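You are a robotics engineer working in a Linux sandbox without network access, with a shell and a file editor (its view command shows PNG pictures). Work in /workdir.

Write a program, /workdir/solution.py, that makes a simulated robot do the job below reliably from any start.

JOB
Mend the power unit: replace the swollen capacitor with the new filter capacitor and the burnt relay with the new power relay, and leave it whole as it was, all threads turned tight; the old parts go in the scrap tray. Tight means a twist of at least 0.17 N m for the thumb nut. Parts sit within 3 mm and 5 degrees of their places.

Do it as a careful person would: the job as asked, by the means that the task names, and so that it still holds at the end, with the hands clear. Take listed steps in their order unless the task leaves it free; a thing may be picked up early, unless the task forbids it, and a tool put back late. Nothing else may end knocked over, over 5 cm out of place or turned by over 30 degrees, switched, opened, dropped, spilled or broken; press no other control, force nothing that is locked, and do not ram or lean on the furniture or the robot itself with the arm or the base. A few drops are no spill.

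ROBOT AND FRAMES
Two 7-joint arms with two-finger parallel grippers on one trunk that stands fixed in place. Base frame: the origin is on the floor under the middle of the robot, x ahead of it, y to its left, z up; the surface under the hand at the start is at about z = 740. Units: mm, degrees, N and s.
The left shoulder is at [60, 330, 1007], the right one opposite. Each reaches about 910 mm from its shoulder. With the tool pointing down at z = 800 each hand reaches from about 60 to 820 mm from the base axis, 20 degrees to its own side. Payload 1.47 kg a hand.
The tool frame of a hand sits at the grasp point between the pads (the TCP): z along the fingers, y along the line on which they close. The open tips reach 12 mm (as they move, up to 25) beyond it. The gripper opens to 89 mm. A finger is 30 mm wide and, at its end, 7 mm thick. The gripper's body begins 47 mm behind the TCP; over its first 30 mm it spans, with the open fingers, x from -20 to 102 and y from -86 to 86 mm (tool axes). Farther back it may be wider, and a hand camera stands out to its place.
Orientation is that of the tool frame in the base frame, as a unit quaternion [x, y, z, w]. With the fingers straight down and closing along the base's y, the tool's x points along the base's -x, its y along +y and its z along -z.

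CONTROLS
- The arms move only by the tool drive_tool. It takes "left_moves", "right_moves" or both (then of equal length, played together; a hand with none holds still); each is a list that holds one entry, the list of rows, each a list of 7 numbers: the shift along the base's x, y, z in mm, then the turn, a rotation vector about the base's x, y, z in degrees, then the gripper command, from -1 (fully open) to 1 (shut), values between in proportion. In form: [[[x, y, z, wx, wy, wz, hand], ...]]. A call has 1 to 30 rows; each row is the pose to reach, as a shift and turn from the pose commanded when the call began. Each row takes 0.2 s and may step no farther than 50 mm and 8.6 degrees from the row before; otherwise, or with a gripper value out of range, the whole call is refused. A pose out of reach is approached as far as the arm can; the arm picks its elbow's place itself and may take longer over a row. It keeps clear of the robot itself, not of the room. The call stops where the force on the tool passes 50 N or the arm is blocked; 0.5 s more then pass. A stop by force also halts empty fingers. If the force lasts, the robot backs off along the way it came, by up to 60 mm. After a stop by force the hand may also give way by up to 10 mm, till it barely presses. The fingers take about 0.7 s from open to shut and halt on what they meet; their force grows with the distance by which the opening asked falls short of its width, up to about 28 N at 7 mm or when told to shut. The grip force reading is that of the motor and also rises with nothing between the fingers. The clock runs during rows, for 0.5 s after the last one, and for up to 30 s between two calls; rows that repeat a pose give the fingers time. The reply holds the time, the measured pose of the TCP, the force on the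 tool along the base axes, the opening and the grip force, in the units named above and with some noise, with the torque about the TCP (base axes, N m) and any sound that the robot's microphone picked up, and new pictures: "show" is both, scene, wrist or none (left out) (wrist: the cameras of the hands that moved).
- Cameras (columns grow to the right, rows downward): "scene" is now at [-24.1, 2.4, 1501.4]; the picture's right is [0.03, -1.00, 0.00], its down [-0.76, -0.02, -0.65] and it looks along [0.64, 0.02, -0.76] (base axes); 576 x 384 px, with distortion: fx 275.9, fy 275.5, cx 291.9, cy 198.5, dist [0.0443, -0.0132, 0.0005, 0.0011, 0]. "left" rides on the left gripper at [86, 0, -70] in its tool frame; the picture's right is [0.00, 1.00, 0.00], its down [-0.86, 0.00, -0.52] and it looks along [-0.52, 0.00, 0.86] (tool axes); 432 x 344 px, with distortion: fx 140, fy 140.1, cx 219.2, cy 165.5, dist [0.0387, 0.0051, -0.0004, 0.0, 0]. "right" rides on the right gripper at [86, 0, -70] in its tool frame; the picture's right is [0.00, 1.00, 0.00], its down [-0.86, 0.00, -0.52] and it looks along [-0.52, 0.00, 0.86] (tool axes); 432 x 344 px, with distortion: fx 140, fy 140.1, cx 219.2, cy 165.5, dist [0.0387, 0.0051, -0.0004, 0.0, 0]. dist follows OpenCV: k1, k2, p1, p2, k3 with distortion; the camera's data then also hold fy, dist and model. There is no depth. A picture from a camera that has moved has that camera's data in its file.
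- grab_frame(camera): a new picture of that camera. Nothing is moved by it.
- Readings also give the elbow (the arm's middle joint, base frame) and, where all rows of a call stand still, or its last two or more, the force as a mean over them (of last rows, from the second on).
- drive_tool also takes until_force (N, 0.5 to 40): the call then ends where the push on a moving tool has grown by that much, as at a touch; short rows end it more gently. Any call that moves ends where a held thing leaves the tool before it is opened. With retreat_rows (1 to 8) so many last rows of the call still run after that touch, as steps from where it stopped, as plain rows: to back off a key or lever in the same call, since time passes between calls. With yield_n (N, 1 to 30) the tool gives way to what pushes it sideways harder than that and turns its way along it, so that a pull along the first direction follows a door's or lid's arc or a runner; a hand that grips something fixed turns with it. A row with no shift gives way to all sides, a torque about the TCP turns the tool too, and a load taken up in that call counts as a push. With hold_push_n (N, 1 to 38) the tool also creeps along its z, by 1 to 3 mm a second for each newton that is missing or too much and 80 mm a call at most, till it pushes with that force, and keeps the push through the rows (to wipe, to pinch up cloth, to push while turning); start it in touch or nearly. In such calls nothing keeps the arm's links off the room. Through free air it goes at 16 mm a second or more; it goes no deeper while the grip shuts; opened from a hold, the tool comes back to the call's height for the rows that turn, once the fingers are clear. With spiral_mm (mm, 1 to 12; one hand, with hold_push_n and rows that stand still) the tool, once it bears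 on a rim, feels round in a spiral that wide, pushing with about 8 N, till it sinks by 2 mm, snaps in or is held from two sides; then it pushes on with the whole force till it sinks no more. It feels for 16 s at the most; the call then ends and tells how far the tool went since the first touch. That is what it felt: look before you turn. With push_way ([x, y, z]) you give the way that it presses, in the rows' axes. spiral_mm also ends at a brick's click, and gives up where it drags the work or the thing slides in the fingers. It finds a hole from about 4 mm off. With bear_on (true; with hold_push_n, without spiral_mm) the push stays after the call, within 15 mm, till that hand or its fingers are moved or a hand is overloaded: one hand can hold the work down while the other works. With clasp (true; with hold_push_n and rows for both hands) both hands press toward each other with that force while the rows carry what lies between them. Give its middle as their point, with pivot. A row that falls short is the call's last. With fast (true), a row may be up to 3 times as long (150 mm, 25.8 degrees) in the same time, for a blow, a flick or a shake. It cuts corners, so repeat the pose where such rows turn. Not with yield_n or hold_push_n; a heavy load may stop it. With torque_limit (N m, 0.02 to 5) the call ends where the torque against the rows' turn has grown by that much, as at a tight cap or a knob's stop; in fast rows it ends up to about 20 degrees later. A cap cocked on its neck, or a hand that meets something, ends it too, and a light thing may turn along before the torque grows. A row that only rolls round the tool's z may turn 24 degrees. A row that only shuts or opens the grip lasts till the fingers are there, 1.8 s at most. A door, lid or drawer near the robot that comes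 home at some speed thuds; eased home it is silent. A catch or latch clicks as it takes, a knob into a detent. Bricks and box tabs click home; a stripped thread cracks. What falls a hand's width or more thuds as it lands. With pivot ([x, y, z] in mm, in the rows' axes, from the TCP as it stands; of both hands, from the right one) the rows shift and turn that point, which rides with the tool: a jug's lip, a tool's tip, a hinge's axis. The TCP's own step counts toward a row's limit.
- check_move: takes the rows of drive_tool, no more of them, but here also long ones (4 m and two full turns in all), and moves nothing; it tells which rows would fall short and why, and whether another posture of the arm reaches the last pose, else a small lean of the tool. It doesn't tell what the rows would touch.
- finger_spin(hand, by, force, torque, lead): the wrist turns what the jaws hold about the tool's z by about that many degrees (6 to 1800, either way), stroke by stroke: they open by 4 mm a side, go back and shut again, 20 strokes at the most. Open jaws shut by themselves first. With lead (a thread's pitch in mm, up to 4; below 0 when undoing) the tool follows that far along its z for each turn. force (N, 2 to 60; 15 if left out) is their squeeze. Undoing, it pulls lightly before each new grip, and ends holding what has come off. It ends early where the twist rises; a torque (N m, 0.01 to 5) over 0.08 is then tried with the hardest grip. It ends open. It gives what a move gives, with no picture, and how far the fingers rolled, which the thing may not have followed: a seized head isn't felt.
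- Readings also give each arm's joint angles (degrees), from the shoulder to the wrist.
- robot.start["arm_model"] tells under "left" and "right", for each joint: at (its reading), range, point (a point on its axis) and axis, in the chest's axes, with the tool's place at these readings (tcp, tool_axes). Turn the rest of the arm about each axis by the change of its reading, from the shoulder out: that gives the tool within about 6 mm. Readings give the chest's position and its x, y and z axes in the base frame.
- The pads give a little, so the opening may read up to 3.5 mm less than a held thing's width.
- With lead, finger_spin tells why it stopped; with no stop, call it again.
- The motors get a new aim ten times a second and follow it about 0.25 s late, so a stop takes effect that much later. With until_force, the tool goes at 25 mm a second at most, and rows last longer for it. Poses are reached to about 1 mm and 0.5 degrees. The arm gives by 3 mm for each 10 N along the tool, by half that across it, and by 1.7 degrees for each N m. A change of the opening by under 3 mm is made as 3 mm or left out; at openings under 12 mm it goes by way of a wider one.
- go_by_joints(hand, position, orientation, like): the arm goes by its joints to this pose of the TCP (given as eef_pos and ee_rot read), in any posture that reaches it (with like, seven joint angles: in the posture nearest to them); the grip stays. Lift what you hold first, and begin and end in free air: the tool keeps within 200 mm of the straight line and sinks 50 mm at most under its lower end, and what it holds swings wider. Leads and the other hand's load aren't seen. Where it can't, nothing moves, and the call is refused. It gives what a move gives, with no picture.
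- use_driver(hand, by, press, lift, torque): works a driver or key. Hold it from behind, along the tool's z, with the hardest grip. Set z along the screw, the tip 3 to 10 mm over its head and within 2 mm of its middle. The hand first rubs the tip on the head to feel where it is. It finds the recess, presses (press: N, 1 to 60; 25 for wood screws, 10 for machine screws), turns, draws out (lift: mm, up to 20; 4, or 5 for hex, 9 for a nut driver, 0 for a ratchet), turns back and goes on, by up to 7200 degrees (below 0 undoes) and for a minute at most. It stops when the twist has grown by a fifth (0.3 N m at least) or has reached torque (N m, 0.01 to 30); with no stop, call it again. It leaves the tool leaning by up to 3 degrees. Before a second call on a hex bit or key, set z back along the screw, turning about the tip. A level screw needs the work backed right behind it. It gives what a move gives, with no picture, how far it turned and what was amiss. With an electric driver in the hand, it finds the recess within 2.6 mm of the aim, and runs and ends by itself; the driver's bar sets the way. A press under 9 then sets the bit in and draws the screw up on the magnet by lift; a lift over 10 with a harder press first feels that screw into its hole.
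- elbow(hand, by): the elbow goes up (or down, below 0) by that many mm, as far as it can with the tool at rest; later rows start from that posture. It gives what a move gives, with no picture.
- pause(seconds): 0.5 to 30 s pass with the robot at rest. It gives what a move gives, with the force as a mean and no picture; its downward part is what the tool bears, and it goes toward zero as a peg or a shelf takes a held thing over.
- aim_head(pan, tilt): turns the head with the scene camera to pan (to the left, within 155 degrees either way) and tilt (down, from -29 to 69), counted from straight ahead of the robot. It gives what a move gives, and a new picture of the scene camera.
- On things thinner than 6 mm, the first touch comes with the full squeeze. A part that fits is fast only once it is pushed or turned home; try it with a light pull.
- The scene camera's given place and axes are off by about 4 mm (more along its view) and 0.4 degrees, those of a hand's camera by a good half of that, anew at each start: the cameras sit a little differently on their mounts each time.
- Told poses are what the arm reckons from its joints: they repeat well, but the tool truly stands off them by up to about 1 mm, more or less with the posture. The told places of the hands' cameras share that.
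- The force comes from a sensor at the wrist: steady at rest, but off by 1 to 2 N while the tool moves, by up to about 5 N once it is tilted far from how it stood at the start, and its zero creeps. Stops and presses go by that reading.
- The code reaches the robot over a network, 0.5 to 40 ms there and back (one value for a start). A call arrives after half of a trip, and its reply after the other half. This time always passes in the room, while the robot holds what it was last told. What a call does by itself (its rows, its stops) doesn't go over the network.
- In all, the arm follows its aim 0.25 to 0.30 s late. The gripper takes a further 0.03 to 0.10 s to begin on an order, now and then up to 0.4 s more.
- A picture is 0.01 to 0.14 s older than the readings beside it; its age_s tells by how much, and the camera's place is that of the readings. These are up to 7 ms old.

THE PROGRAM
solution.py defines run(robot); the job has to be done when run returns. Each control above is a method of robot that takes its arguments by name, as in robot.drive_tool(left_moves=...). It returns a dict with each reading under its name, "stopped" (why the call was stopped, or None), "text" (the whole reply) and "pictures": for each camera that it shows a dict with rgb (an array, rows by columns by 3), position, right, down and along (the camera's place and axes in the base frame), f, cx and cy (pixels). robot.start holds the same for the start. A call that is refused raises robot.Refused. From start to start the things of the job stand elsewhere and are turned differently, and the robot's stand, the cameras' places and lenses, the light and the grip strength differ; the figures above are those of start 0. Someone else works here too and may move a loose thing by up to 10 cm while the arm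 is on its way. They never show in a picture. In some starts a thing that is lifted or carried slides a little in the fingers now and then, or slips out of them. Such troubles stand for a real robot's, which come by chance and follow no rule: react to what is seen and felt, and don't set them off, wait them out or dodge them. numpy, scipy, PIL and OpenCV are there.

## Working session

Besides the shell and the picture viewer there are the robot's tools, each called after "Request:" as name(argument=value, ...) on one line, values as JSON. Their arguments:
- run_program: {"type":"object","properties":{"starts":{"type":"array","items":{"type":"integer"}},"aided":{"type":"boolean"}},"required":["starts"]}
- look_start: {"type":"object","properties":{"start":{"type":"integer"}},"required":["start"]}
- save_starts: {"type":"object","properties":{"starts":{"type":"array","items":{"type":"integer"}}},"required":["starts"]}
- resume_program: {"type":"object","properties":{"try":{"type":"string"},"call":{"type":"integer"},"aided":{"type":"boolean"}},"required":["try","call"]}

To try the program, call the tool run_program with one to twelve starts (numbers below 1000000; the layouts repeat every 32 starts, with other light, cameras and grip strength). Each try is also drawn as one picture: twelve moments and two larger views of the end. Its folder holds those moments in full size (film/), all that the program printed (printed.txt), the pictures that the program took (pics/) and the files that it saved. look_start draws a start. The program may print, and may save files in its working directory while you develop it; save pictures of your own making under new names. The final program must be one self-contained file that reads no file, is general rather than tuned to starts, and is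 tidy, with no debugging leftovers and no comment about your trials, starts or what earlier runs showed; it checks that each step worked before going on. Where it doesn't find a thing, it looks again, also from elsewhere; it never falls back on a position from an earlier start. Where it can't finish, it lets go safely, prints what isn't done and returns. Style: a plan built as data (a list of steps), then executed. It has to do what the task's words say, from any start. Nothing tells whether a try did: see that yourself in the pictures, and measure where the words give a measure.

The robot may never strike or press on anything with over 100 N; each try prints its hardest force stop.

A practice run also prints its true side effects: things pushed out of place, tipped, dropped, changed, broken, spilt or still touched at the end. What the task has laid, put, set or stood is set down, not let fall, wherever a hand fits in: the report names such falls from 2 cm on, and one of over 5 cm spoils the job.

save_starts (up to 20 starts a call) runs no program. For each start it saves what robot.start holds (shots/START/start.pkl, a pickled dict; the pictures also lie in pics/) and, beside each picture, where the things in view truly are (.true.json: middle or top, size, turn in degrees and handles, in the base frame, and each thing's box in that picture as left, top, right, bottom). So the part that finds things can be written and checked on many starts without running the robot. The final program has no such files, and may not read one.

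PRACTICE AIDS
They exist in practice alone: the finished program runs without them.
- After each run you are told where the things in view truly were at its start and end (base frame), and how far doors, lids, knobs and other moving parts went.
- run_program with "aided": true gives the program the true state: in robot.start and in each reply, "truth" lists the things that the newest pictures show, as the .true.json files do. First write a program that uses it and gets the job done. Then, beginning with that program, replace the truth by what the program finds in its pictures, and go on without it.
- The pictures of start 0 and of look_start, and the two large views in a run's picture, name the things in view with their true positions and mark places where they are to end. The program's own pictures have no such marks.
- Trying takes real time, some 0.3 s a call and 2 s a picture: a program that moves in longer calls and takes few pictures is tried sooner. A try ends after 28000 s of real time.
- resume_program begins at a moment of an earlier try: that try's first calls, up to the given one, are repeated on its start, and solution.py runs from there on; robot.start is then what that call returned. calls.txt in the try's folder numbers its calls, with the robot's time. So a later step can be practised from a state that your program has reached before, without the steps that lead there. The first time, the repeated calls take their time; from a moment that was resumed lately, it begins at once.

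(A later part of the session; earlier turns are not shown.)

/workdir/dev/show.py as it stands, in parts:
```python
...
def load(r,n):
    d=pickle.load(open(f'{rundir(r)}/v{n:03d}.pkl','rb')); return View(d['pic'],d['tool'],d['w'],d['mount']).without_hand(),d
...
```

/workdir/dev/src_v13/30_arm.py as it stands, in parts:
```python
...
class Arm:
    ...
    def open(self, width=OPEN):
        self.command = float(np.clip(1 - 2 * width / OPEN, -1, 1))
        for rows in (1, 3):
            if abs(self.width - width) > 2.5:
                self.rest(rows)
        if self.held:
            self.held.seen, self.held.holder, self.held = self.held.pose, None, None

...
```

View /workdir/runs/068_start474/film.png

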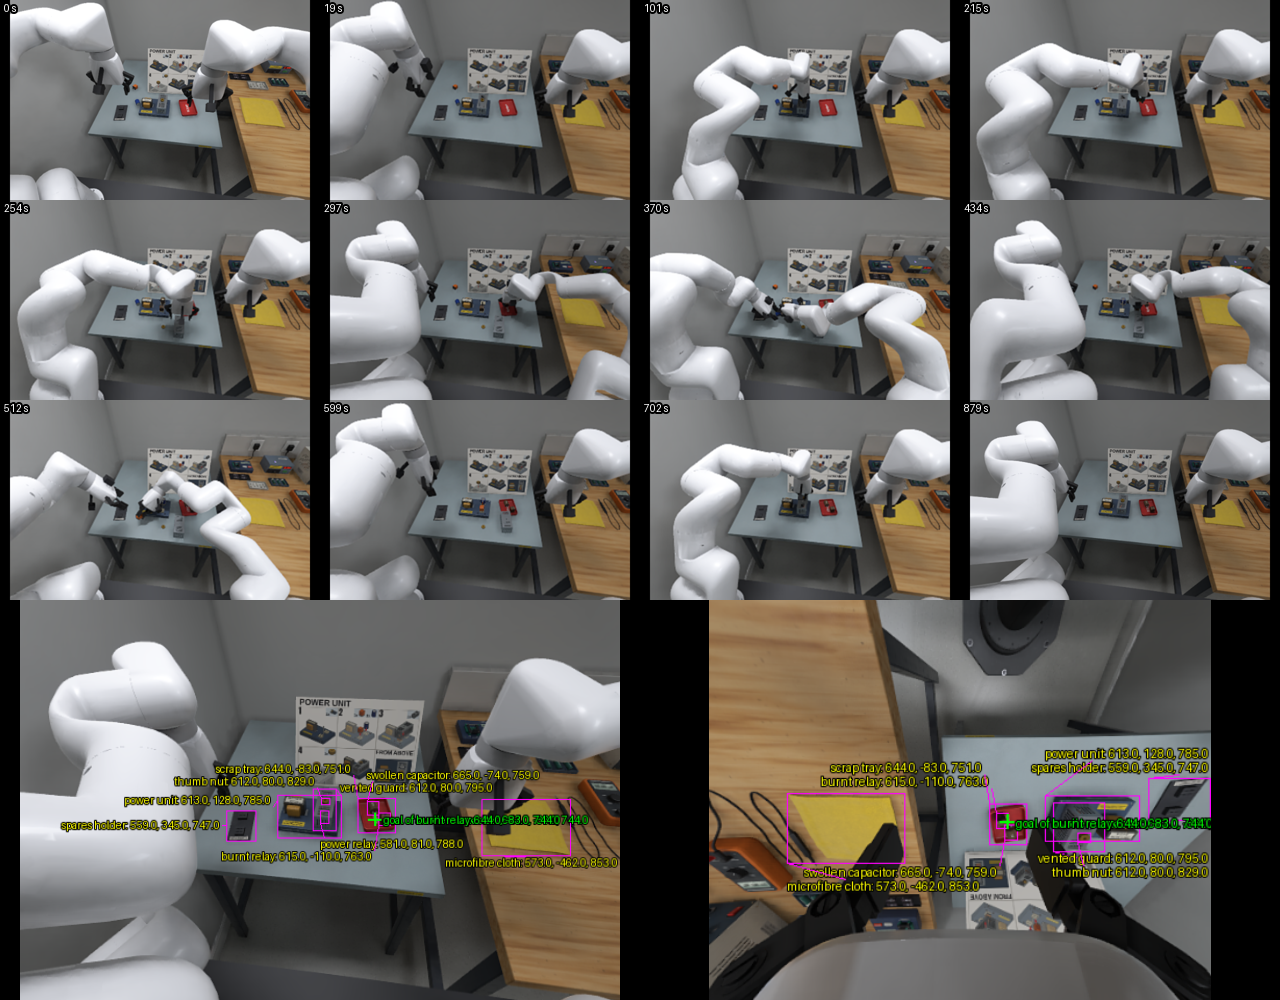

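```bash
cd /workdir; ls runs/068_start474 runs/068_start474/film; ls runs/068_start474/pics | wc -l; tail -60 runs/068_start474/calls.txt | cut -c1-200; cat dev/show.py
```

```text
runs/068_start474:
calls.txt
film
film.png
pics
printed.txt
solution.py

runs/068_start474/film:
00_0s.png
01_19s.png
02_101s.png
03_215s.png
04_254s.png
05_297s.png
06_370s.png
07_434s.png
08_512s.png
09_599s.png
10_702s.png
11_879s.png
80
353 662.7 s drive_tool
354 664.4 s drive_tool
355 665.4 s drive_tool
356 666.8 s drive_tool
357 667.5 s drive_tool
358 667.5 s grab_frame
359 669.1 s drive_tool
360 670.1 s drive_tool
361 670.8 s drive_tool
362 670.8 s grab_frame
363 672.0 s drive_tool
364 674.7 s drive_tool
365 675.8 s drive_tool
366 676.8 s drive_tool
367 677.7 s drive_tool
368 678.6 s drive_tool
369 681.2 s drive_tool
370 682.5 s drive_tool
371 683.3 s drive_tool
372 684.0 s drive_tool
373 684.0 s grab_frame
374 685.6 s drive_tool
375 686.9 s drive_tool
376 687.6 s drive_tool
377 687.6 s grab_frame
378 688.7 s drive_tool
379 691.5 s drive_tool
380 692.6 s drive_tool
381 693.5 s drive_tool
382 694.6 s drive_tool
383 699.5 s drive_tool
384 700.2 s drive_tool
385 700.2 s grab_frame
386 701.8 s drive_tool
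387 702.8 s drive_tool
388 704.8 s drive_tool
389 706.5 s drive_tool
390 707.4 s drive_tool
391 708.7 s drive_tool
392 710.4 s drive_tool
393 778.7 s finger_spin
394 855.6 s finger_spin
395 856.4 s drive_tool
396 857.5 s drive_tool
397 858.5 s drive_tool
398 860.8 s drive_tool
399 861.5 s drive_tool
400 862.6 s drive_tool
401 863.8 s drive_tool
402 864.7 s drive_tool
403 865.7 s drive_tool
404 866.6 s drive_tool
405 867.5 s drive_tool
406 868.3 s drive_tool
407 869.6 s drive_tool
408 870.8 s drive_tool
409 872.9 s go_by_joints
410 875.0 s go_by_joints
411 877.0 s go_by_joints
412 879.1 s go_by_joints
# usage: show.py run n[:size] ...   draws saved views with the fits made in them
from vis import *
SH={'power_u':UNIT,'scrap_t':TRAY,'poster':POSTER,'thumb_n':NUT,'guard':GUARD,'swollen':OLD_CAPACITOR,'burnt_r':OLD_RELAY,'filter_':CAPACITOR,'power_r':RELAY}
def rundir(r): return glob.glob(f'/workdir/runs/{r}*')[0]
def load(r,n):
    d=pickle.load(open(f'{rundir(r)}/v{n:03d}.pkl','rb')); return View(d['pic'],d['tool'],d['w'],d['mount']).without_hand(),d
if __name__=='__main__':
    ims=[]; r=None
    for a in sys.argv[1:]:
        if '_' in a: r=a; continue
        p=a.split(':'); n=int(p[0]); v,d=load(r,n)
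        items=[(SH[f.split('/')[-1][5:-4]],pickle.load(open(f,'rb'))[1]) for f in sorted(glob.glob(f'{rundir(r)}/f{n:03d}_*'))]
        items=[i for i in items if i[1] is not None]; items.sort(key=lambda i:len(i[0].edges) if i[0] is not UNIT else 1e5)
        if len(p)>1:
            size=int(p[1]); c=(float(p[2]),float(p[3])) if len(p)>2 else None if items else (216,180)
            ims.append(draw(v,items,size,400/size,centre=c,text=f'{r} {n}'))
        else: ims.append(draw(v,items,(432,344),1.25,centre=(216,172),text=f'{r} {n}'))
    sheet(ims,3 if any(':' not in a and '_' not in a for a in sys.argv[1:]) else 4)
```

```bash
cd /workdir; ls runs/068_start474/pics | tr '\n' ' '; echo; cat runs/068_start474/pics/$(ls runs/068_start474/pics | grep json | tail -1); sed -n '/^def plug/,/^def thread_on_stud/p;/^def tighten/,$p' dev/src/50_skills.py
```

```text
000_left.json 000_left.png 000_right.json 000_right.png 000_scene.json 000_scene.png 010_left.json 010_left.png 012_right.json 012_right.png 020_left.json 020_left.png 024_left.json 024_left.png 053_left.json 053_left.png 079_right.json 079_right.png 097_right.json 097_right.png 109_right.json 109_right.png 120_left.json 120_left.png 125_left.json 125_left.png 133_left.json 133_left.png 137_left.json 137_left.png 141_right.json 141_right.png 145_right.json 145_right.png 151_right.json 151_right.png 173_right.json 173_right.png 202_right.json 202_right.png 220_right.json 220_right.png 231_right.json 231_right.png 245_left.json 245_left.png 249_left.json 249_left.png 256_left.json 256_left.png 262_left.json 262_left.png 269_right.json 269_right.png 292_right.json 292_right.png 326_left.json 326_left.png 330_left.json 330_left.png 349_right.json 349_right.png 356_left.json 356_left.png 360_left.json 360_left.png 369_left.json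 369_left.png 373_left.json 373_left.png 388_left.json 388_left.png 392_left.json 392_left.png 403_left.json 403_left.png 407_left.json 407_left.png 415_left.json 415_left.png 
{"position": [525.8, 80.8, 939.5], "right": [0.0184, 0.9998, -0.0033], "down": [0.8515, -0.014, 0.5243], "along": [0.5241, -0.0124, -0.8516], "f": 140.0, "cx": 219.2, "cy": 165.5, "fy": 140.1, "dist": [0.0387, 0.0051, -0.0004, 0.0, 0], "model": "radial", "age_s": 0.087}def plug(rig, part):
    """Feel the part's pins into the socket, push it home and try it with a light pull."""
    seating, arm = Seating(rig, part), part.holder
    part.purpose = "move"  # Should this fail, the part is laid down and taken afresh.
    find_slots(seating)
    entered = seating.height
    for _ in range(24):
        force, twist = arm.force - seating.zero, (arm.torque - seating.slack)[2]
        if "snap" in str(rig.reply.get("heard")) or force[2] > 32:
            break
        arm.move(shift(*0.3 * force[:2], -1.5) @ seating.turned(10 * twist), hold=2)
    seated = seating.height
    arm.move(raised(arm.pose, 2.5), step=3, hold=3)
    if seated > entered - 4.5 or seating.height > seated + 2:
        raise Slipped(f"the {part.name} didn't snap home")
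    seating.let_go()


def thread_on_stud(seating, step):
def tighten(arm, nut):
    """Run the nut down its thread, and make sure that it is down and tight."""
    if not any("twist" in arm.spin(by=1800, lead=1, torque=FIRM_TWIST) for _ in range(6)):
        raise Slipped("the thumb nut doesn't take its thread")
    if height_over_seat(arm, nut) > 2.5:
        raise Slipped("the thumb nut jams before it is down")
    if not any(bears_twist(arm, nut) for _ in range(5)):
        raise Failed("the fingers slip on it before it is tight")
```

```bash
cd /workdir; cat > dev/sockets.py <<'E'
# usage: sockets.py RUN  -- crops of the unit in the last hand pictures before the guard goes back
import sys,glob,json,cv2,numpy as np
tiles=[]
for r in sorted(glob.glob(f'/workdir/runs/{sys.argv[1]}_*')):
    js=sorted(glob.glob(r+'/pics/*_left.json')+glob.glob(r+'/pics/*_right.json'))
    last=json.load(open([j for j in js if 'left' in j.split('/')[-1]][-1]))
    stud=np.array([last['position'][0]+86,last['position'][1],800.])
    # the last right-hand picture after which the left hand carries the guard
    rights=[i for i,j in enumerate(js) if 'right' in j.split('/')[-1]]
    k=int(sys.argv[2]) if len(sys.argv)>2 else 0
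    cands=[]
    for i,j in enumerate(js):
        d=json.load(open(j)); v=stud-np.array(d['position']); z=v@d['along']
        if z<40: continue
        u=d['f']*(v@d['right'])/z+d['cx']; w=d['f']*(v@d['down'])/z+d['cy']
        if 30<u<400 and 30<w<310: cands.append((i,j,u,w,np.linalg.norm(v)))
    n=len(js)
    sel=[c for c in cands if c[0]>n*0.62][:7]
    row=[]
    for i,j,u,w,dist in sel:
        im=cv2.imread(j[:-4]+'png'); h=int(max(28,140*62/dist))
        c=cv2.getRectSubPix(im,(2*h,2*h),(u,w)); c=cv2.resize(c,(200,200),interpolation=cv2.INTER_CUBIC)
        cv2.putText(c,r[-3:]+' '+j.split('/')[-1][:5],(2,12),0,.45,(0,255,255),1); row.append(c)
    row+= [np.zeros((200,200,3),np.uint8)]*(7-len(row))
    tiles.append(np.hstack(row))
cv2.imwrite('/workdir/v/sa.png',np.vstack(tiles[:6])); cv2.imwrite('/workdir/v/sb.png',np.vstack(tiles[6:]))
E
python3 dev/sockets.py 068
```

```text
(no output)
```

View /workdir/v/sa.png

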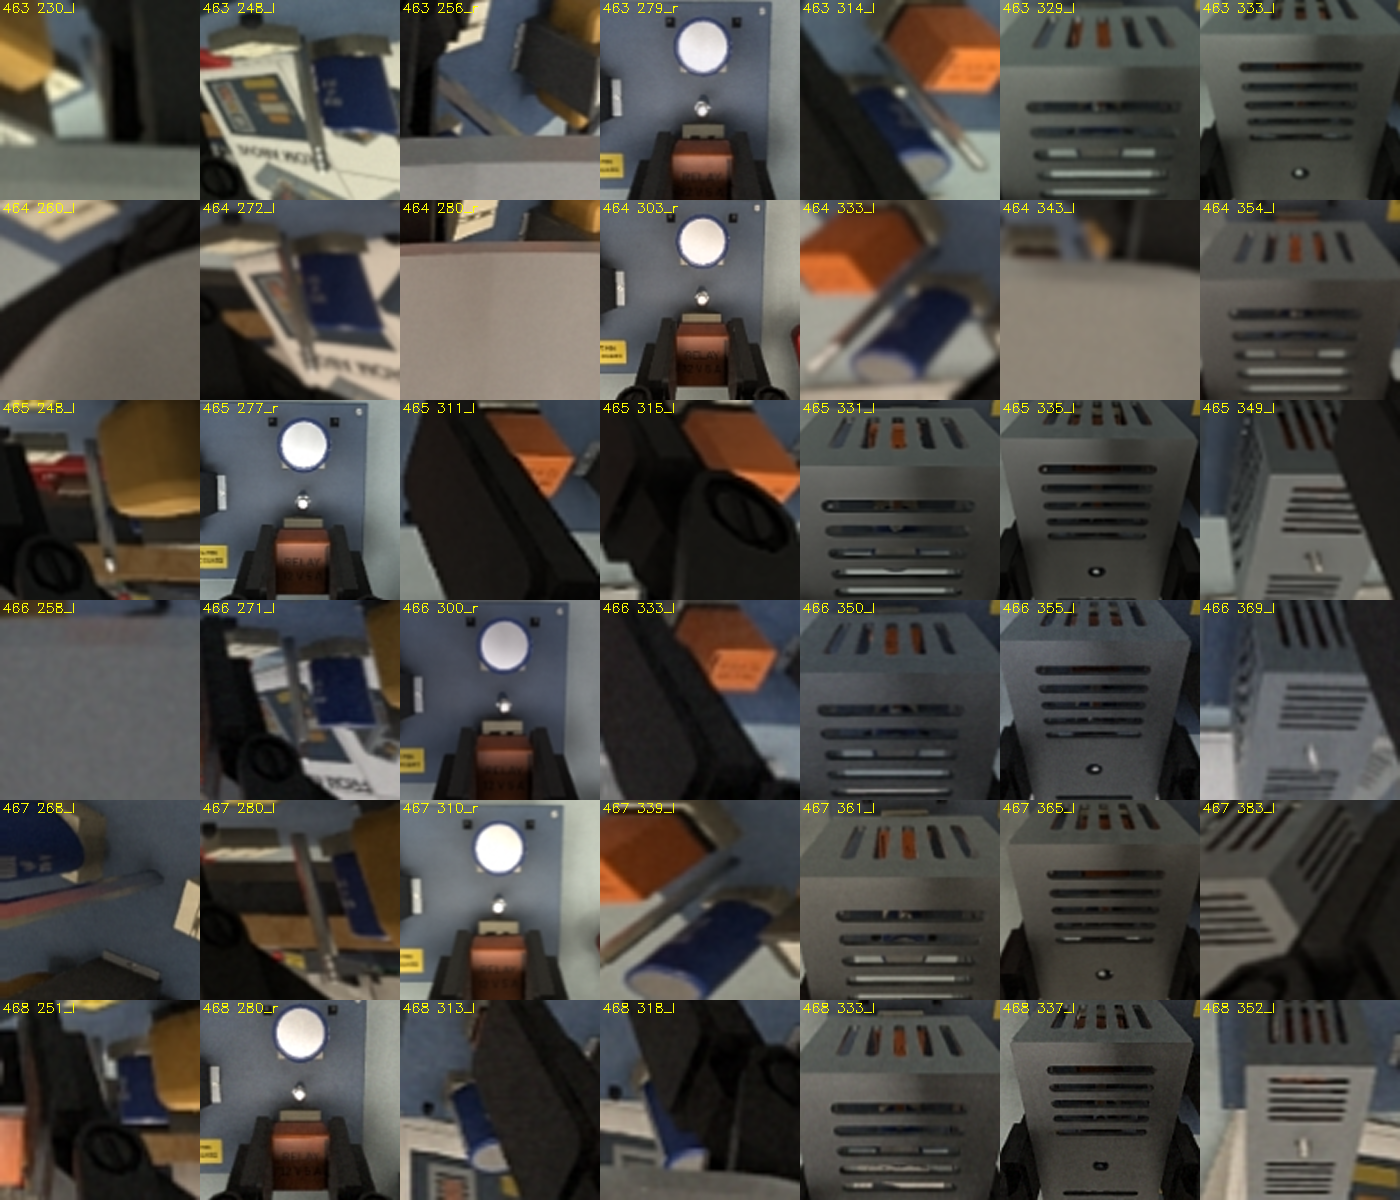

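View /workdir/v/sb.png

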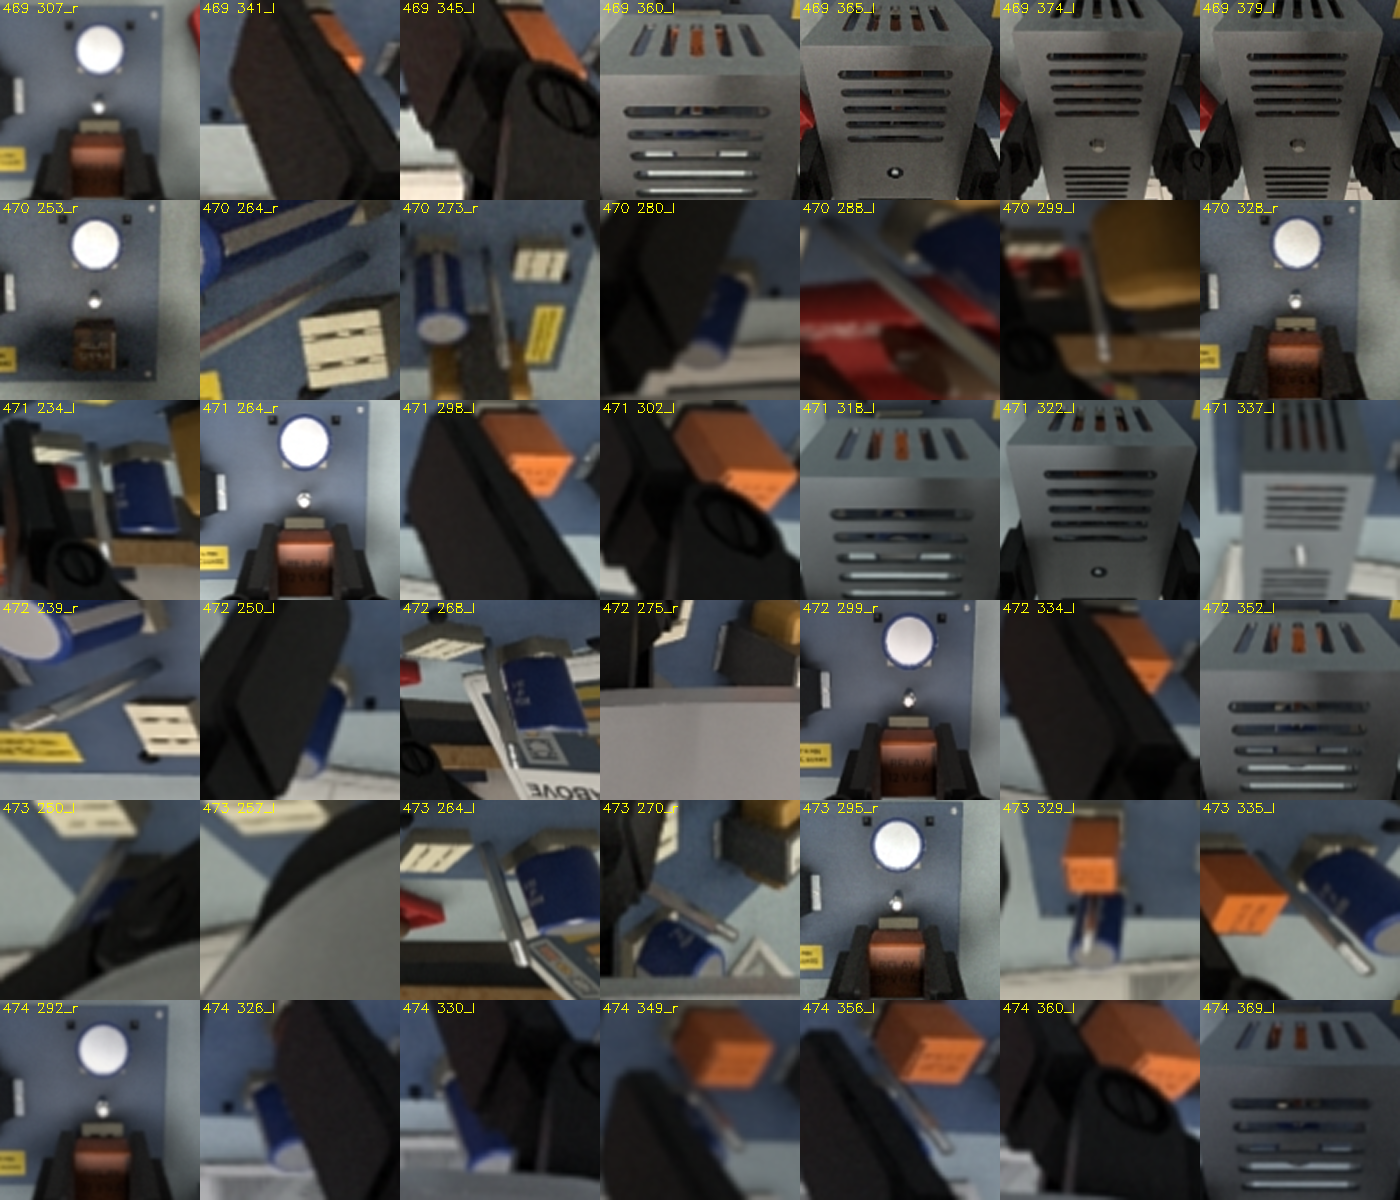

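Request:
run_program(starts=[475,476,477,478,479,480,481,482,483,484], aided=false)

```text
start 475: the program ran to its end; ended at 911 s after 421 calls; force stops 0; side effects: none; picture: runs/069_start475/film.png
truly, at the start (base frame, mm): vented guard middle [615.0, 32.0, 795.0], turned -90.0 degrees; filter capacitor middle [731.0, 74.0, 755.0], turned -150.0 degrees; power relay middle [600.0, 275.0, 758.0], turned -56.0 degrees; thumb nut middle [615.0, 32.0, 829.0], turned -90.0 degrees; psu scrap top [538.0, -91.0, 744.0], turned 2.0 degrees; scrap tray middle [538.0, -91.0, 751.0], turned 2.0 degrees; power unit middle [615.0, 80.0, 785.0], turned -90.0 degrees; spares holder middle [585.0, 304.0, 747.0], turned -86.0 degrees; microfibre cloth middle [573.0, -512.0, 853.0], its own corners [[480.0, -414.0, 853.0], [474.0, -600.0, 853.0], [660.0, -607.0, 853.0], [666.0, -421.0, 853.0]], 100% lying open
truly, at the end (base frame, mm): vented guard middle [612.0, 31.0, 795.0], turned -91.0 degrees; power relay middle [581.0, 32.0, 788.0], turned -91.0 degrees; thumb nut middle [612.0, 31.0, 829.0], turned -144.0 degrees; swollen capacitor middle [513.0, -96.0, 759.0], turned -76.0 degrees; burnt relay middle [547.0, -111.0, 763.0], turned -88.0 degrees; psu scrap top [538.0, -92.0, 744.0], turned 1.0 degrees; microfibre cloth middle [573.0, -512.0, 853.0], its own corners [[480.0, -414.0, 853.0], [474.0, -600.0, 853.0], [660.0, -607.0, 853.0], [666.0, -421.0, 853.0]], 100% lying open; spares holder middle [585.0, 304.0, 747.0], turned -86.0 degrees; scrap tray middle [538.0, -92.0, 751.0], turned 1.0 degrees; power unit middle [613.0, 79.0, 785.0], turned -91.0 degrees
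The power unit is mended.

start 476: the program ran to its end; ended at 833 s after 356 calls; force stops 0; side effects: none; picture: runs/069_start476/film.png
truly, at the start (base frame, mm): vented guard middle [615.0, 32.0, 795.0], turned -90.0 degrees; filter capacitor middle [511.0, 167.0, 755.0], turned 163.0 degrees; power relay middle [504.0, 234.0, 753.0], turned 5.0 degrees; thumb nut middle [615.0, 32.0, 829.0], turned -90.0 degrees; burnt relay middle [584.0, 32.0, 788.0], turned -90.0 degrees; psu scrap top [589.0, -103.0, 744.0], turned -17.0 degrees; power unit middle [615.0, 80.0, 785.0], turned -90.0 degrees; spares holder middle [639.0, 296.0, 747.0], turned -96.0 degrees; scrap tray middle [589.0, -103.0, 751.0], turned -17.0 degrees; microfibre cloth middle [573.0, -512.0, 853.0], its own corners [[480.0, -415.0, 853.0], [474.0, -600.0, 853.0], [660.0, -607.0, 853.0], [666.0, -422.0, 853.0]], 100% lying open
truly, at the end (base frame, mm): vented guard middle [612.0, 30.0, 795.0], turned -91.0 degrees; filter capacitor middle [643.0, 30.0, 791.0], turned -91.0 degrees; power relay middle [581.0, 31.0, 788.0], turned -91.0 degrees; thumb nut middle [612.0, 31.0, 829.0], turned -101.0 degrees; swollen capacitor middle [627.0, -114.0, 759.0], turned -104.0 degrees; burnt relay middle [574.0, -105.0, 757.0], turned -79.0 degrees; psu scrap top [589.0, -104.0, 744.0], turned -17.0 degrees; microfibre cloth middle [573.0, -512.0, 853.0], its own corners [[480.0, -415.0, 853.0], [474.0, -600.0, 853.0], [660.0, -607.0, 853.0], [666.0, -422.0, 853.0]], 100% lying open; spares holder middle [639.0, 296.0, 747.0], turned -96.0 degrees; scrap tray middle [589.0, -104.0, 751.0], turned -17.0 degrees; power unit middle [613.0, 79.0, 785.0], turned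 -91.0 degrees
The power unit is mended.

start 477: the program ran to its end; ended at 837 s after 368 calls; force stops 0; side effects: none; picture: runs/069_start477/film.png
truly, at the start (base frame, mm): vented guard middle [615.0, 32.0, 795.0], turned -90.0 degrees; filter capacitor middle [479.0, 208.0, 755.0], turned 107.0 degrees; power relay middle [678.0, 385.0, 753.0], turned 63.0 degrees; thumb nut middle [615.0, 32.0, 829.0], turned -90.0 degrees; burnt relay middle [584.0, 32.0, 788.0], turned -90.0 degrees; psu scrap top [608.0, -111.0, 744.0], turned -11.0 degrees; scrap tray middle [608.0, -111.0, 751.0], turned -11.0 degrees; spares holder middle [528.0, 297.0, 747.0], turned -97.0 degrees; power unit middle [615.0, 80.0, 785.0], turned -90.0 degrees; microfibre cloth middle [573.0, -512.0, 853.0], its own corners [[480.0, -415.0, 853.0], [474.0, -600.0, 853.0], [660.0, -607.0, 853.0], [666.0, -422.0, 853.0]], 100% lying open
truly, at the end (base frame, mm): vented guard middle [614.0, 31.0, 795.0], turned -91.0 degrees; power relay middle [583.0, 32.0, 788.0], turned -91.0 degrees; thumb nut middle [614.0, 31.0, 829.0], turned -121.0 degrees; swollen capacitor middle [647.0, -116.0, 759.0], turned -101.0 degrees; burnt relay middle [595.0, -108.0, 757.0], turned -107.0 degrees; psu scrap top [608.0, -111.0, 744.0], turned -11.0 degrees; spares holder middle [528.0, 297.0, 747.0], turned -97.0 degrees; microfibre cloth middle [573.0, -512.0, 853.0], its own corners [[480.0, -415.0, 853.0], [474.0, -600.0, 853.0], [660.0, -607.0, 853.0], [666.0, -422.0, 853.0]], 100% lying open; power unit middle [614.0, 79.0, 785.0], turned -91.0 degrees; scrap tray middle [608.0, -111.0, 751.0], turned -11.0 degrees
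The power unit is mended.

start 478: the program ran to its end; ended at 843 s after 358 calls; force stops 0; side effects: none; picture: runs/069_start478/film.png
truly, at the start (base frame, mm): vented guard middle [665.0, 32.0, 795.0], turned -90.0 degrees; filter capacitor middle [549.0, 178.0, 755.0], turned 14.0 degrees; power relay middle [783.0, 205.0, 753.0], turned 54.0 degrees; thumb nut middle [665.0, 32.0, 829.0], turned -90.0 degrees; burnt relay middle [634.0, 32.0, 788.0], turned -90.0 degrees; psu scrap top [657.0, -138.0, 744.0], turned -21.0 degrees; spares holder middle [596.0, 262.0, 747.0], turned -96.0 degrees; scrap tray middle [657.0, -138.0, 751.0], turned -21.0 degrees; power unit middle [665.0, 80.0, 785.0], turned -90.0 degrees; microfibre cloth middle [623.0, -512.0, 853.0], its own corners [[530.0, -414.0, 853.0], [524.0, -600.0, 853.0], [710.0, -607.0, 853.0], [716.0, -421.0, 853.0]], 100% lying open
truly, at the end (base frame, mm): vented guard middle [663.0, 31.0, 795.0], turned -91.0 degrees; power relay middle [631.0, 31.0, 788.0], turned -91.0 degrees; thumb nut middle [662.0, 31.0, 829.0], turned -127.0 degrees; swollen capacitor middle [681.0, -147.0, 759.0], turned -111.0 degrees; burnt relay middle [625.0, -125.0, 763.0], turned -111.0 degrees; psu scrap top [657.0, -138.0, 744.0], turned -21.0 degrees; spares holder middle [596.0, 262.0, 747.0], turned -96.0 degrees; microfibre cloth middle [623.0, -512.0, 853.0], its own corners [[530.0, -414.0, 853.0], [524.0, -600.0, 853.0], [710.0, -607.0, 853.0], [716.0, -421.0, 853.0]], 100% lying open; scrap tray middle [657.0, -138.0, 751.0], turned -21.0 degrees; power unit middle [663.0, 79.0, 785.0], turned -91.0 degrees
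The power unit is mended.

start 479: the program ran to its end; ended at 835 s after 368 calls; force stops 0; side effects: none; picture: runs/069_start479/film.png
truly, at the start (base frame, mm): vented guard middle [665.0, 32.0, 795.0], turned -90.0 degrees; filter capacitor middle [667.0, 274.0, 755.0], turned 147.0 degrees; power relay middle [561.0, 356.0, 753.0], turned 136.0 degrees; thumb nut middle [665.0, 32.0, 829.0], turned -90.0 degrees; burnt relay middle [634.0, 32.0, 788.0], turned -90.0 degrees; psu scrap top [609.0, -127.0, 744.0], turned -2.0 degrees; scrap tray middle [609.0, -127.0, 751.0], turned -2.0 degrees; power unit middle [665.0, 80.0, 785.0], turned -90.0 degrees; spares holder middle [578.0, 243.0, 747.0], turned -91.0 degrees
truly, at the end (base frame, mm): vented guard middle [663.0, 31.0, 795.0], turned -91.0 degrees; power relay middle [632.0, 31.0, 789.0], turned -91.0 degrees; thumb nut middle [663.0, 31.0, 829.0], turned -99.0 degrees; swollen capacitor middle [638.0, -127.0, 759.0], turned -91.0 degrees; burnt relay middle [576.0, -125.0, 763.0], turned -92.0 degrees; psu scrap top [610.0, -127.0, 744.0], turned -2.0 degrees; spares holder middle [578.0, 243.0, 747.0], turned -91.0 degrees; microfibre cloth middle [623.0, -512.0, 853.0], its own corners [[530.0, -415.0, 853.0], [524.0, -600.0, 853.0], [710.0, -607.0, 853.0], [716.0, -422.0, 853.0]], 100% lying open; scrap tray middle [610.0, -127.0, 751.0], turned -2.0 degrees; power unit middle [664.0, 79.0, 785.0], turned -91.0 degrees
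The power unit is mended.

start 480: the program ran to its end; ended at 901 s after 386 calls; force stops 0; side effects: none; picture: runs/069_start480/film.png
truly, at the start (base frame, mm): vented guard middle [615.0, 32.0, 795.0], turned -90.0 degrees; filter capacitor middle [683.0, 349.0, 755.0], turned -145.0 degrees; power relay middle [520.0, 245.0, 753.0], turned -159.0 degrees; thumb nut middle [615.0, 32.0, 829.0], turned -90.0 degrees; burnt relay middle [584.0, 32.0, 788.0], turned -90.0 degrees; psu scrap top [558.0, -181.0, 744.0], turned -19.0 degrees; scrap tray middle [558.0, -181.0, 751.0], turned -19.0 degrees; power unit middle [615.0, 80.0, 785.0], turned -90.0 degrees; spares holder middle [702.0, 265.0, 747.0], turned -92.0 degrees
truly, at the end (base frame, mm): vented guard middle [613.0, 31.0, 795.0], turned -91.0 degrees; filter capacitor middle [644.0, 31.0, 791.0], turned -91.0 degrees; power relay middle [582.0, 31.0, 789.0], turned -91.0 degrees; thumb nut middle [613.0, 31.0, 829.0], turned -102.0 degrees; swollen capacitor middle [533.0, -171.0, 759.0], turned -108.0 degrees; burnt relay middle [584.0, -189.0, 763.0], turned -107.0 degrees; psu scrap top [558.0, -180.0, 744.0], turned -19.0 degrees; microfibre cloth middle [573.0, -512.0, 853.0], its own corners [[480.0, -414.0, 853.0], [474.0, -600.0, 853.0], [660.0, -607.0, 853.0], [666.0, -421.0, 853.0]], 100% lying open; scrap tray middle [558.0, -180.0, 751.0], turned -19.0 degrees; power unit middle [613.0, 79.0, 785.0], turned -91.0 degrees; spares holder middle [702.0, 265.0, 747.0], turned -92.0 degrees
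take the guard off: the guard slipped out of the left hand
The power unit is mended.

start 481: the program ran to its end; ended at 849 s after 376 calls; force stops 0; side effects: none; picture: runs/069_start481/film.png
truly, at the start (base frame, mm): vented guard middle [665.0, 82.0, 795.0], turned -90.0 degrees; filter capacitor middle [530.0, 141.0, 755.0], turned -57.0 degrees; power relay middle [673.0, 276.0, 753.0], turned 155.0 degrees; thumb nut middle [665.0, 82.0, 829.0], turned -90.0 degrees; psu scrap top [690.0, -87.0, 744.0], turned -6.0 degrees; power unit middle [665.0, 130.0, 785.0], turned -90.0 degrees; spares holder middle [631.0, 371.0, 747.0], turned -82.0 degrees
truly, at the end (base frame, mm): vented guard middle [663.0, 81.0, 795.0], turned -91.0 degrees; power relay middle [632.0, 82.0, 788.0], turned -91.0 degrees; thumb nut middle [663.0, 81.0, 829.0], turned -119.0 degrees; swollen capacitor middle [720.0, -89.0, 759.0], turned -96.0 degrees; burnt relay middle [656.0, -80.0, 763.0], turned -111.0 degrees; psu scrap top [690.0, -87.0, 744.0], turned -6.0 degrees; microfibre cloth middle [623.0, -462.0, 853.0], its own corners [[530.0, -365.0, 853.0], [524.0, -550.0, 853.0], [710.0, -557.0, 853.0], [716.0, -372.0, 853.0]], 100% lying open; spares holder middle [631.0, 371.0, 747.0], turned -82.0 degrees; power unit middle [664.0, 129.0, 785.0], turned -91.0 degrees; scrap tray middle [690.0, -87.0, 751.0], turned -6.0 degrees
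truly, parts that move: socket clamp turns from 0 (shut) to 105 (open) degrees: -0 at the start, -0 to -0 on the way, -0 at the end
plug in the power relay: the left hand met something on its way to the power relay
The power unit is mended.

start 482: the program ran to its end; ended at 870 s after 370 calls; force stops 0; side effects: none; picture: runs/069_start482/film.png
truly, at the start (base frame, mm): vented guard middle [665.0, 32.0, 795.0], turned -90.0 degrees; filter capacitor middle [545.0, 52.0, 755.0], turned 151.0 degrees; power relay middle [524.0, 255.0, 753.0], turned -87.0 degrees; thumb nut middle [665.0, 32.0, 829.0], turned -90.0 degrees; burnt relay middle [634.0, 32.0, 788.0], turned -90.0 degrees; psu scrap top [653.0, -182.0, 744.0], turned -14.0 degrees; scrap tray middle [653.0, -182.0, 751.0], turned -14.0 degrees
truly, at the end (base frame, mm): vented guard middle [662.0, 30.0, 795.0], turned -91.0 degrees; power relay middle [631.0, 31.0, 788.0], turned -91.0 degrees; thumb nut middle [662.0, 31.0, 829.0], turned -151.0 degrees; swollen capacitor middle [677.0, -186.0, 759.0], turned -104.0 degrees; burnt relay middle [613.0, -187.0, 763.0], turned -104.0 degrees; psu scrap top [654.0, -182.0, 744.0], turned -14.0 degrees; microfibre cloth middle [623.0, -512.0, 853.0], its own corners [[530.0, -415.0, 853.0], [524.0, -600.0, 853.0], [710.0, -607.0, 853.0], [716.0, -422.0, 853.0]], 100% lying open; scrap tray middle [654.0, -182.0, 751.0], turned -14.0 degrees; power unit middle [663.0, 79.0, 785.0], turned -91.0 degrees; spares holder middle [720.0, 314.0, 747.0], turned -97.0 degrees
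The power unit is mended.

start 483: the program ran to its end; ended at 846 s after 350 calls; force stops 0; side effects: none; picture: runs/069_start483/film.png
truly, at the start (base frame, mm): vented guard middle [665.0, 32.0, 795.0], turned -90.0 degrees; filter capacitor middle [662.0, 349.0, 755.0], turned -135.0 degrees; power relay middle [782.0, 218.0, 753.0], turned -53.0 degrees; thumb nut middle [665.0, 32.0, 829.0], turned -90.0 degrees; burnt relay middle [634.0, 32.0, 788.0], turned -90.0 degrees; psu scrap top [616.0, -162.0, 744.0], turned -27.0 degrees; spares holder middle [553.0, 280.0, 747.0], turned -83.0 degrees; scrap tray middle [616.0, -162.0, 751.0], turned -27.0 degrees; power unit middle [665.0, 80.0, 785.0], turned -90.0 degrees
truly, at the end (base frame, mm): vented guard middle [663.0, 31.0, 795.0], turned -91.0 degrees; power relay middle [632.0, 32.0, 789.0], turned -91.0 degrees; thumb nut middle [662.0, 31.0, 829.0], turned -119.0 degrees; swollen capacitor middle [640.0, -174.0, 759.0], turned -118.0 degrees; burnt relay middle [583.0, -145.0, 763.0], turned -118.0 degrees; psu scrap top [616.0, -162.0, 744.0], turned -27.0 degrees; spares holder middle [553.0, 280.0, 747.0], turned -83.0 degrees; microfibre cloth middle [623.0, -512.0, 853.0], its own corners [[530.0, -415.0, 853.0], [524.0, -600.0, 853.0], [710.0, -607.0, 853.0], [716.0, -422.0, 853.0]], 100% lying open; scrap tray middle [616.0, -162.0, 751.0], turned -27.0 degrees; power unit middle [663.0, 79.0, 785.0], turned -91.0 degrees
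The power unit is mended.

start 484: the program ran to its end; ended at 823 s after 353 calls; force stops 0; side effects: none; picture: runs/069_start484/film.png
truly, at the start (base frame, mm): vented guard middle [665.0, 32.0, 795.0], turned -90.0 degrees; filter capacitor middle [571.0, 207.0, 755.0], turned 178.0 degrees; power relay middle [523.0, 306.0, 753.0], turned -55.0 degrees; thumb nut middle [665.0, 32.0, 829.0], turned -90.0 degrees; psu scrap top [700.0, -185.0, 744.0], turned -29.0 degrees; power unit middle [665.0, 80.0, 785.0], turned -90.0 degrees; spares holder middle [709.0, 288.0, 747.0], turned -110.0 degrees
truly, at the end (base frame, mm): vented guard middle [662.0, 30.0, 795.0], turned -91.0 degrees; power relay middle [631.0, 31.0, 788.0], turned -91.0 degrees; thumb nut middle [662.0, 31.0, 829.0], turned -121.0 degrees; swollen capacitor middle [725.0, -199.0, 759.0], turned -119.0 degrees; burnt relay middle [668.0, -167.0, 763.0], turned -118.0 degrees; psu scrap top [700.0, -185.0, 744.0], turned -29.0 degrees; microfibre cloth middle [623.0, -512.0, 853.0], its own corners [[530.0, -415.0, 853.0], [524.0, -600.0, 853.0], [710.0, -607.0, 853.0], [716.0, -422.0, 853.0]], 100% lying open; power unit middle [663.0, 79.0, 785.0], turned -91.0 degrees; spares holder middle [709.0, 288.0, 747.0], turned -110.0 degrees; scrap tray middle [700.0, -185.0, 751.0], turned -29.0 degrees
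truly, parts that move: socket clamp turns from 0 (shut) to 105 (open) degrees: -0 at the start, -0 to -0 on the way, -0 at the end
The power unit is mended.
```

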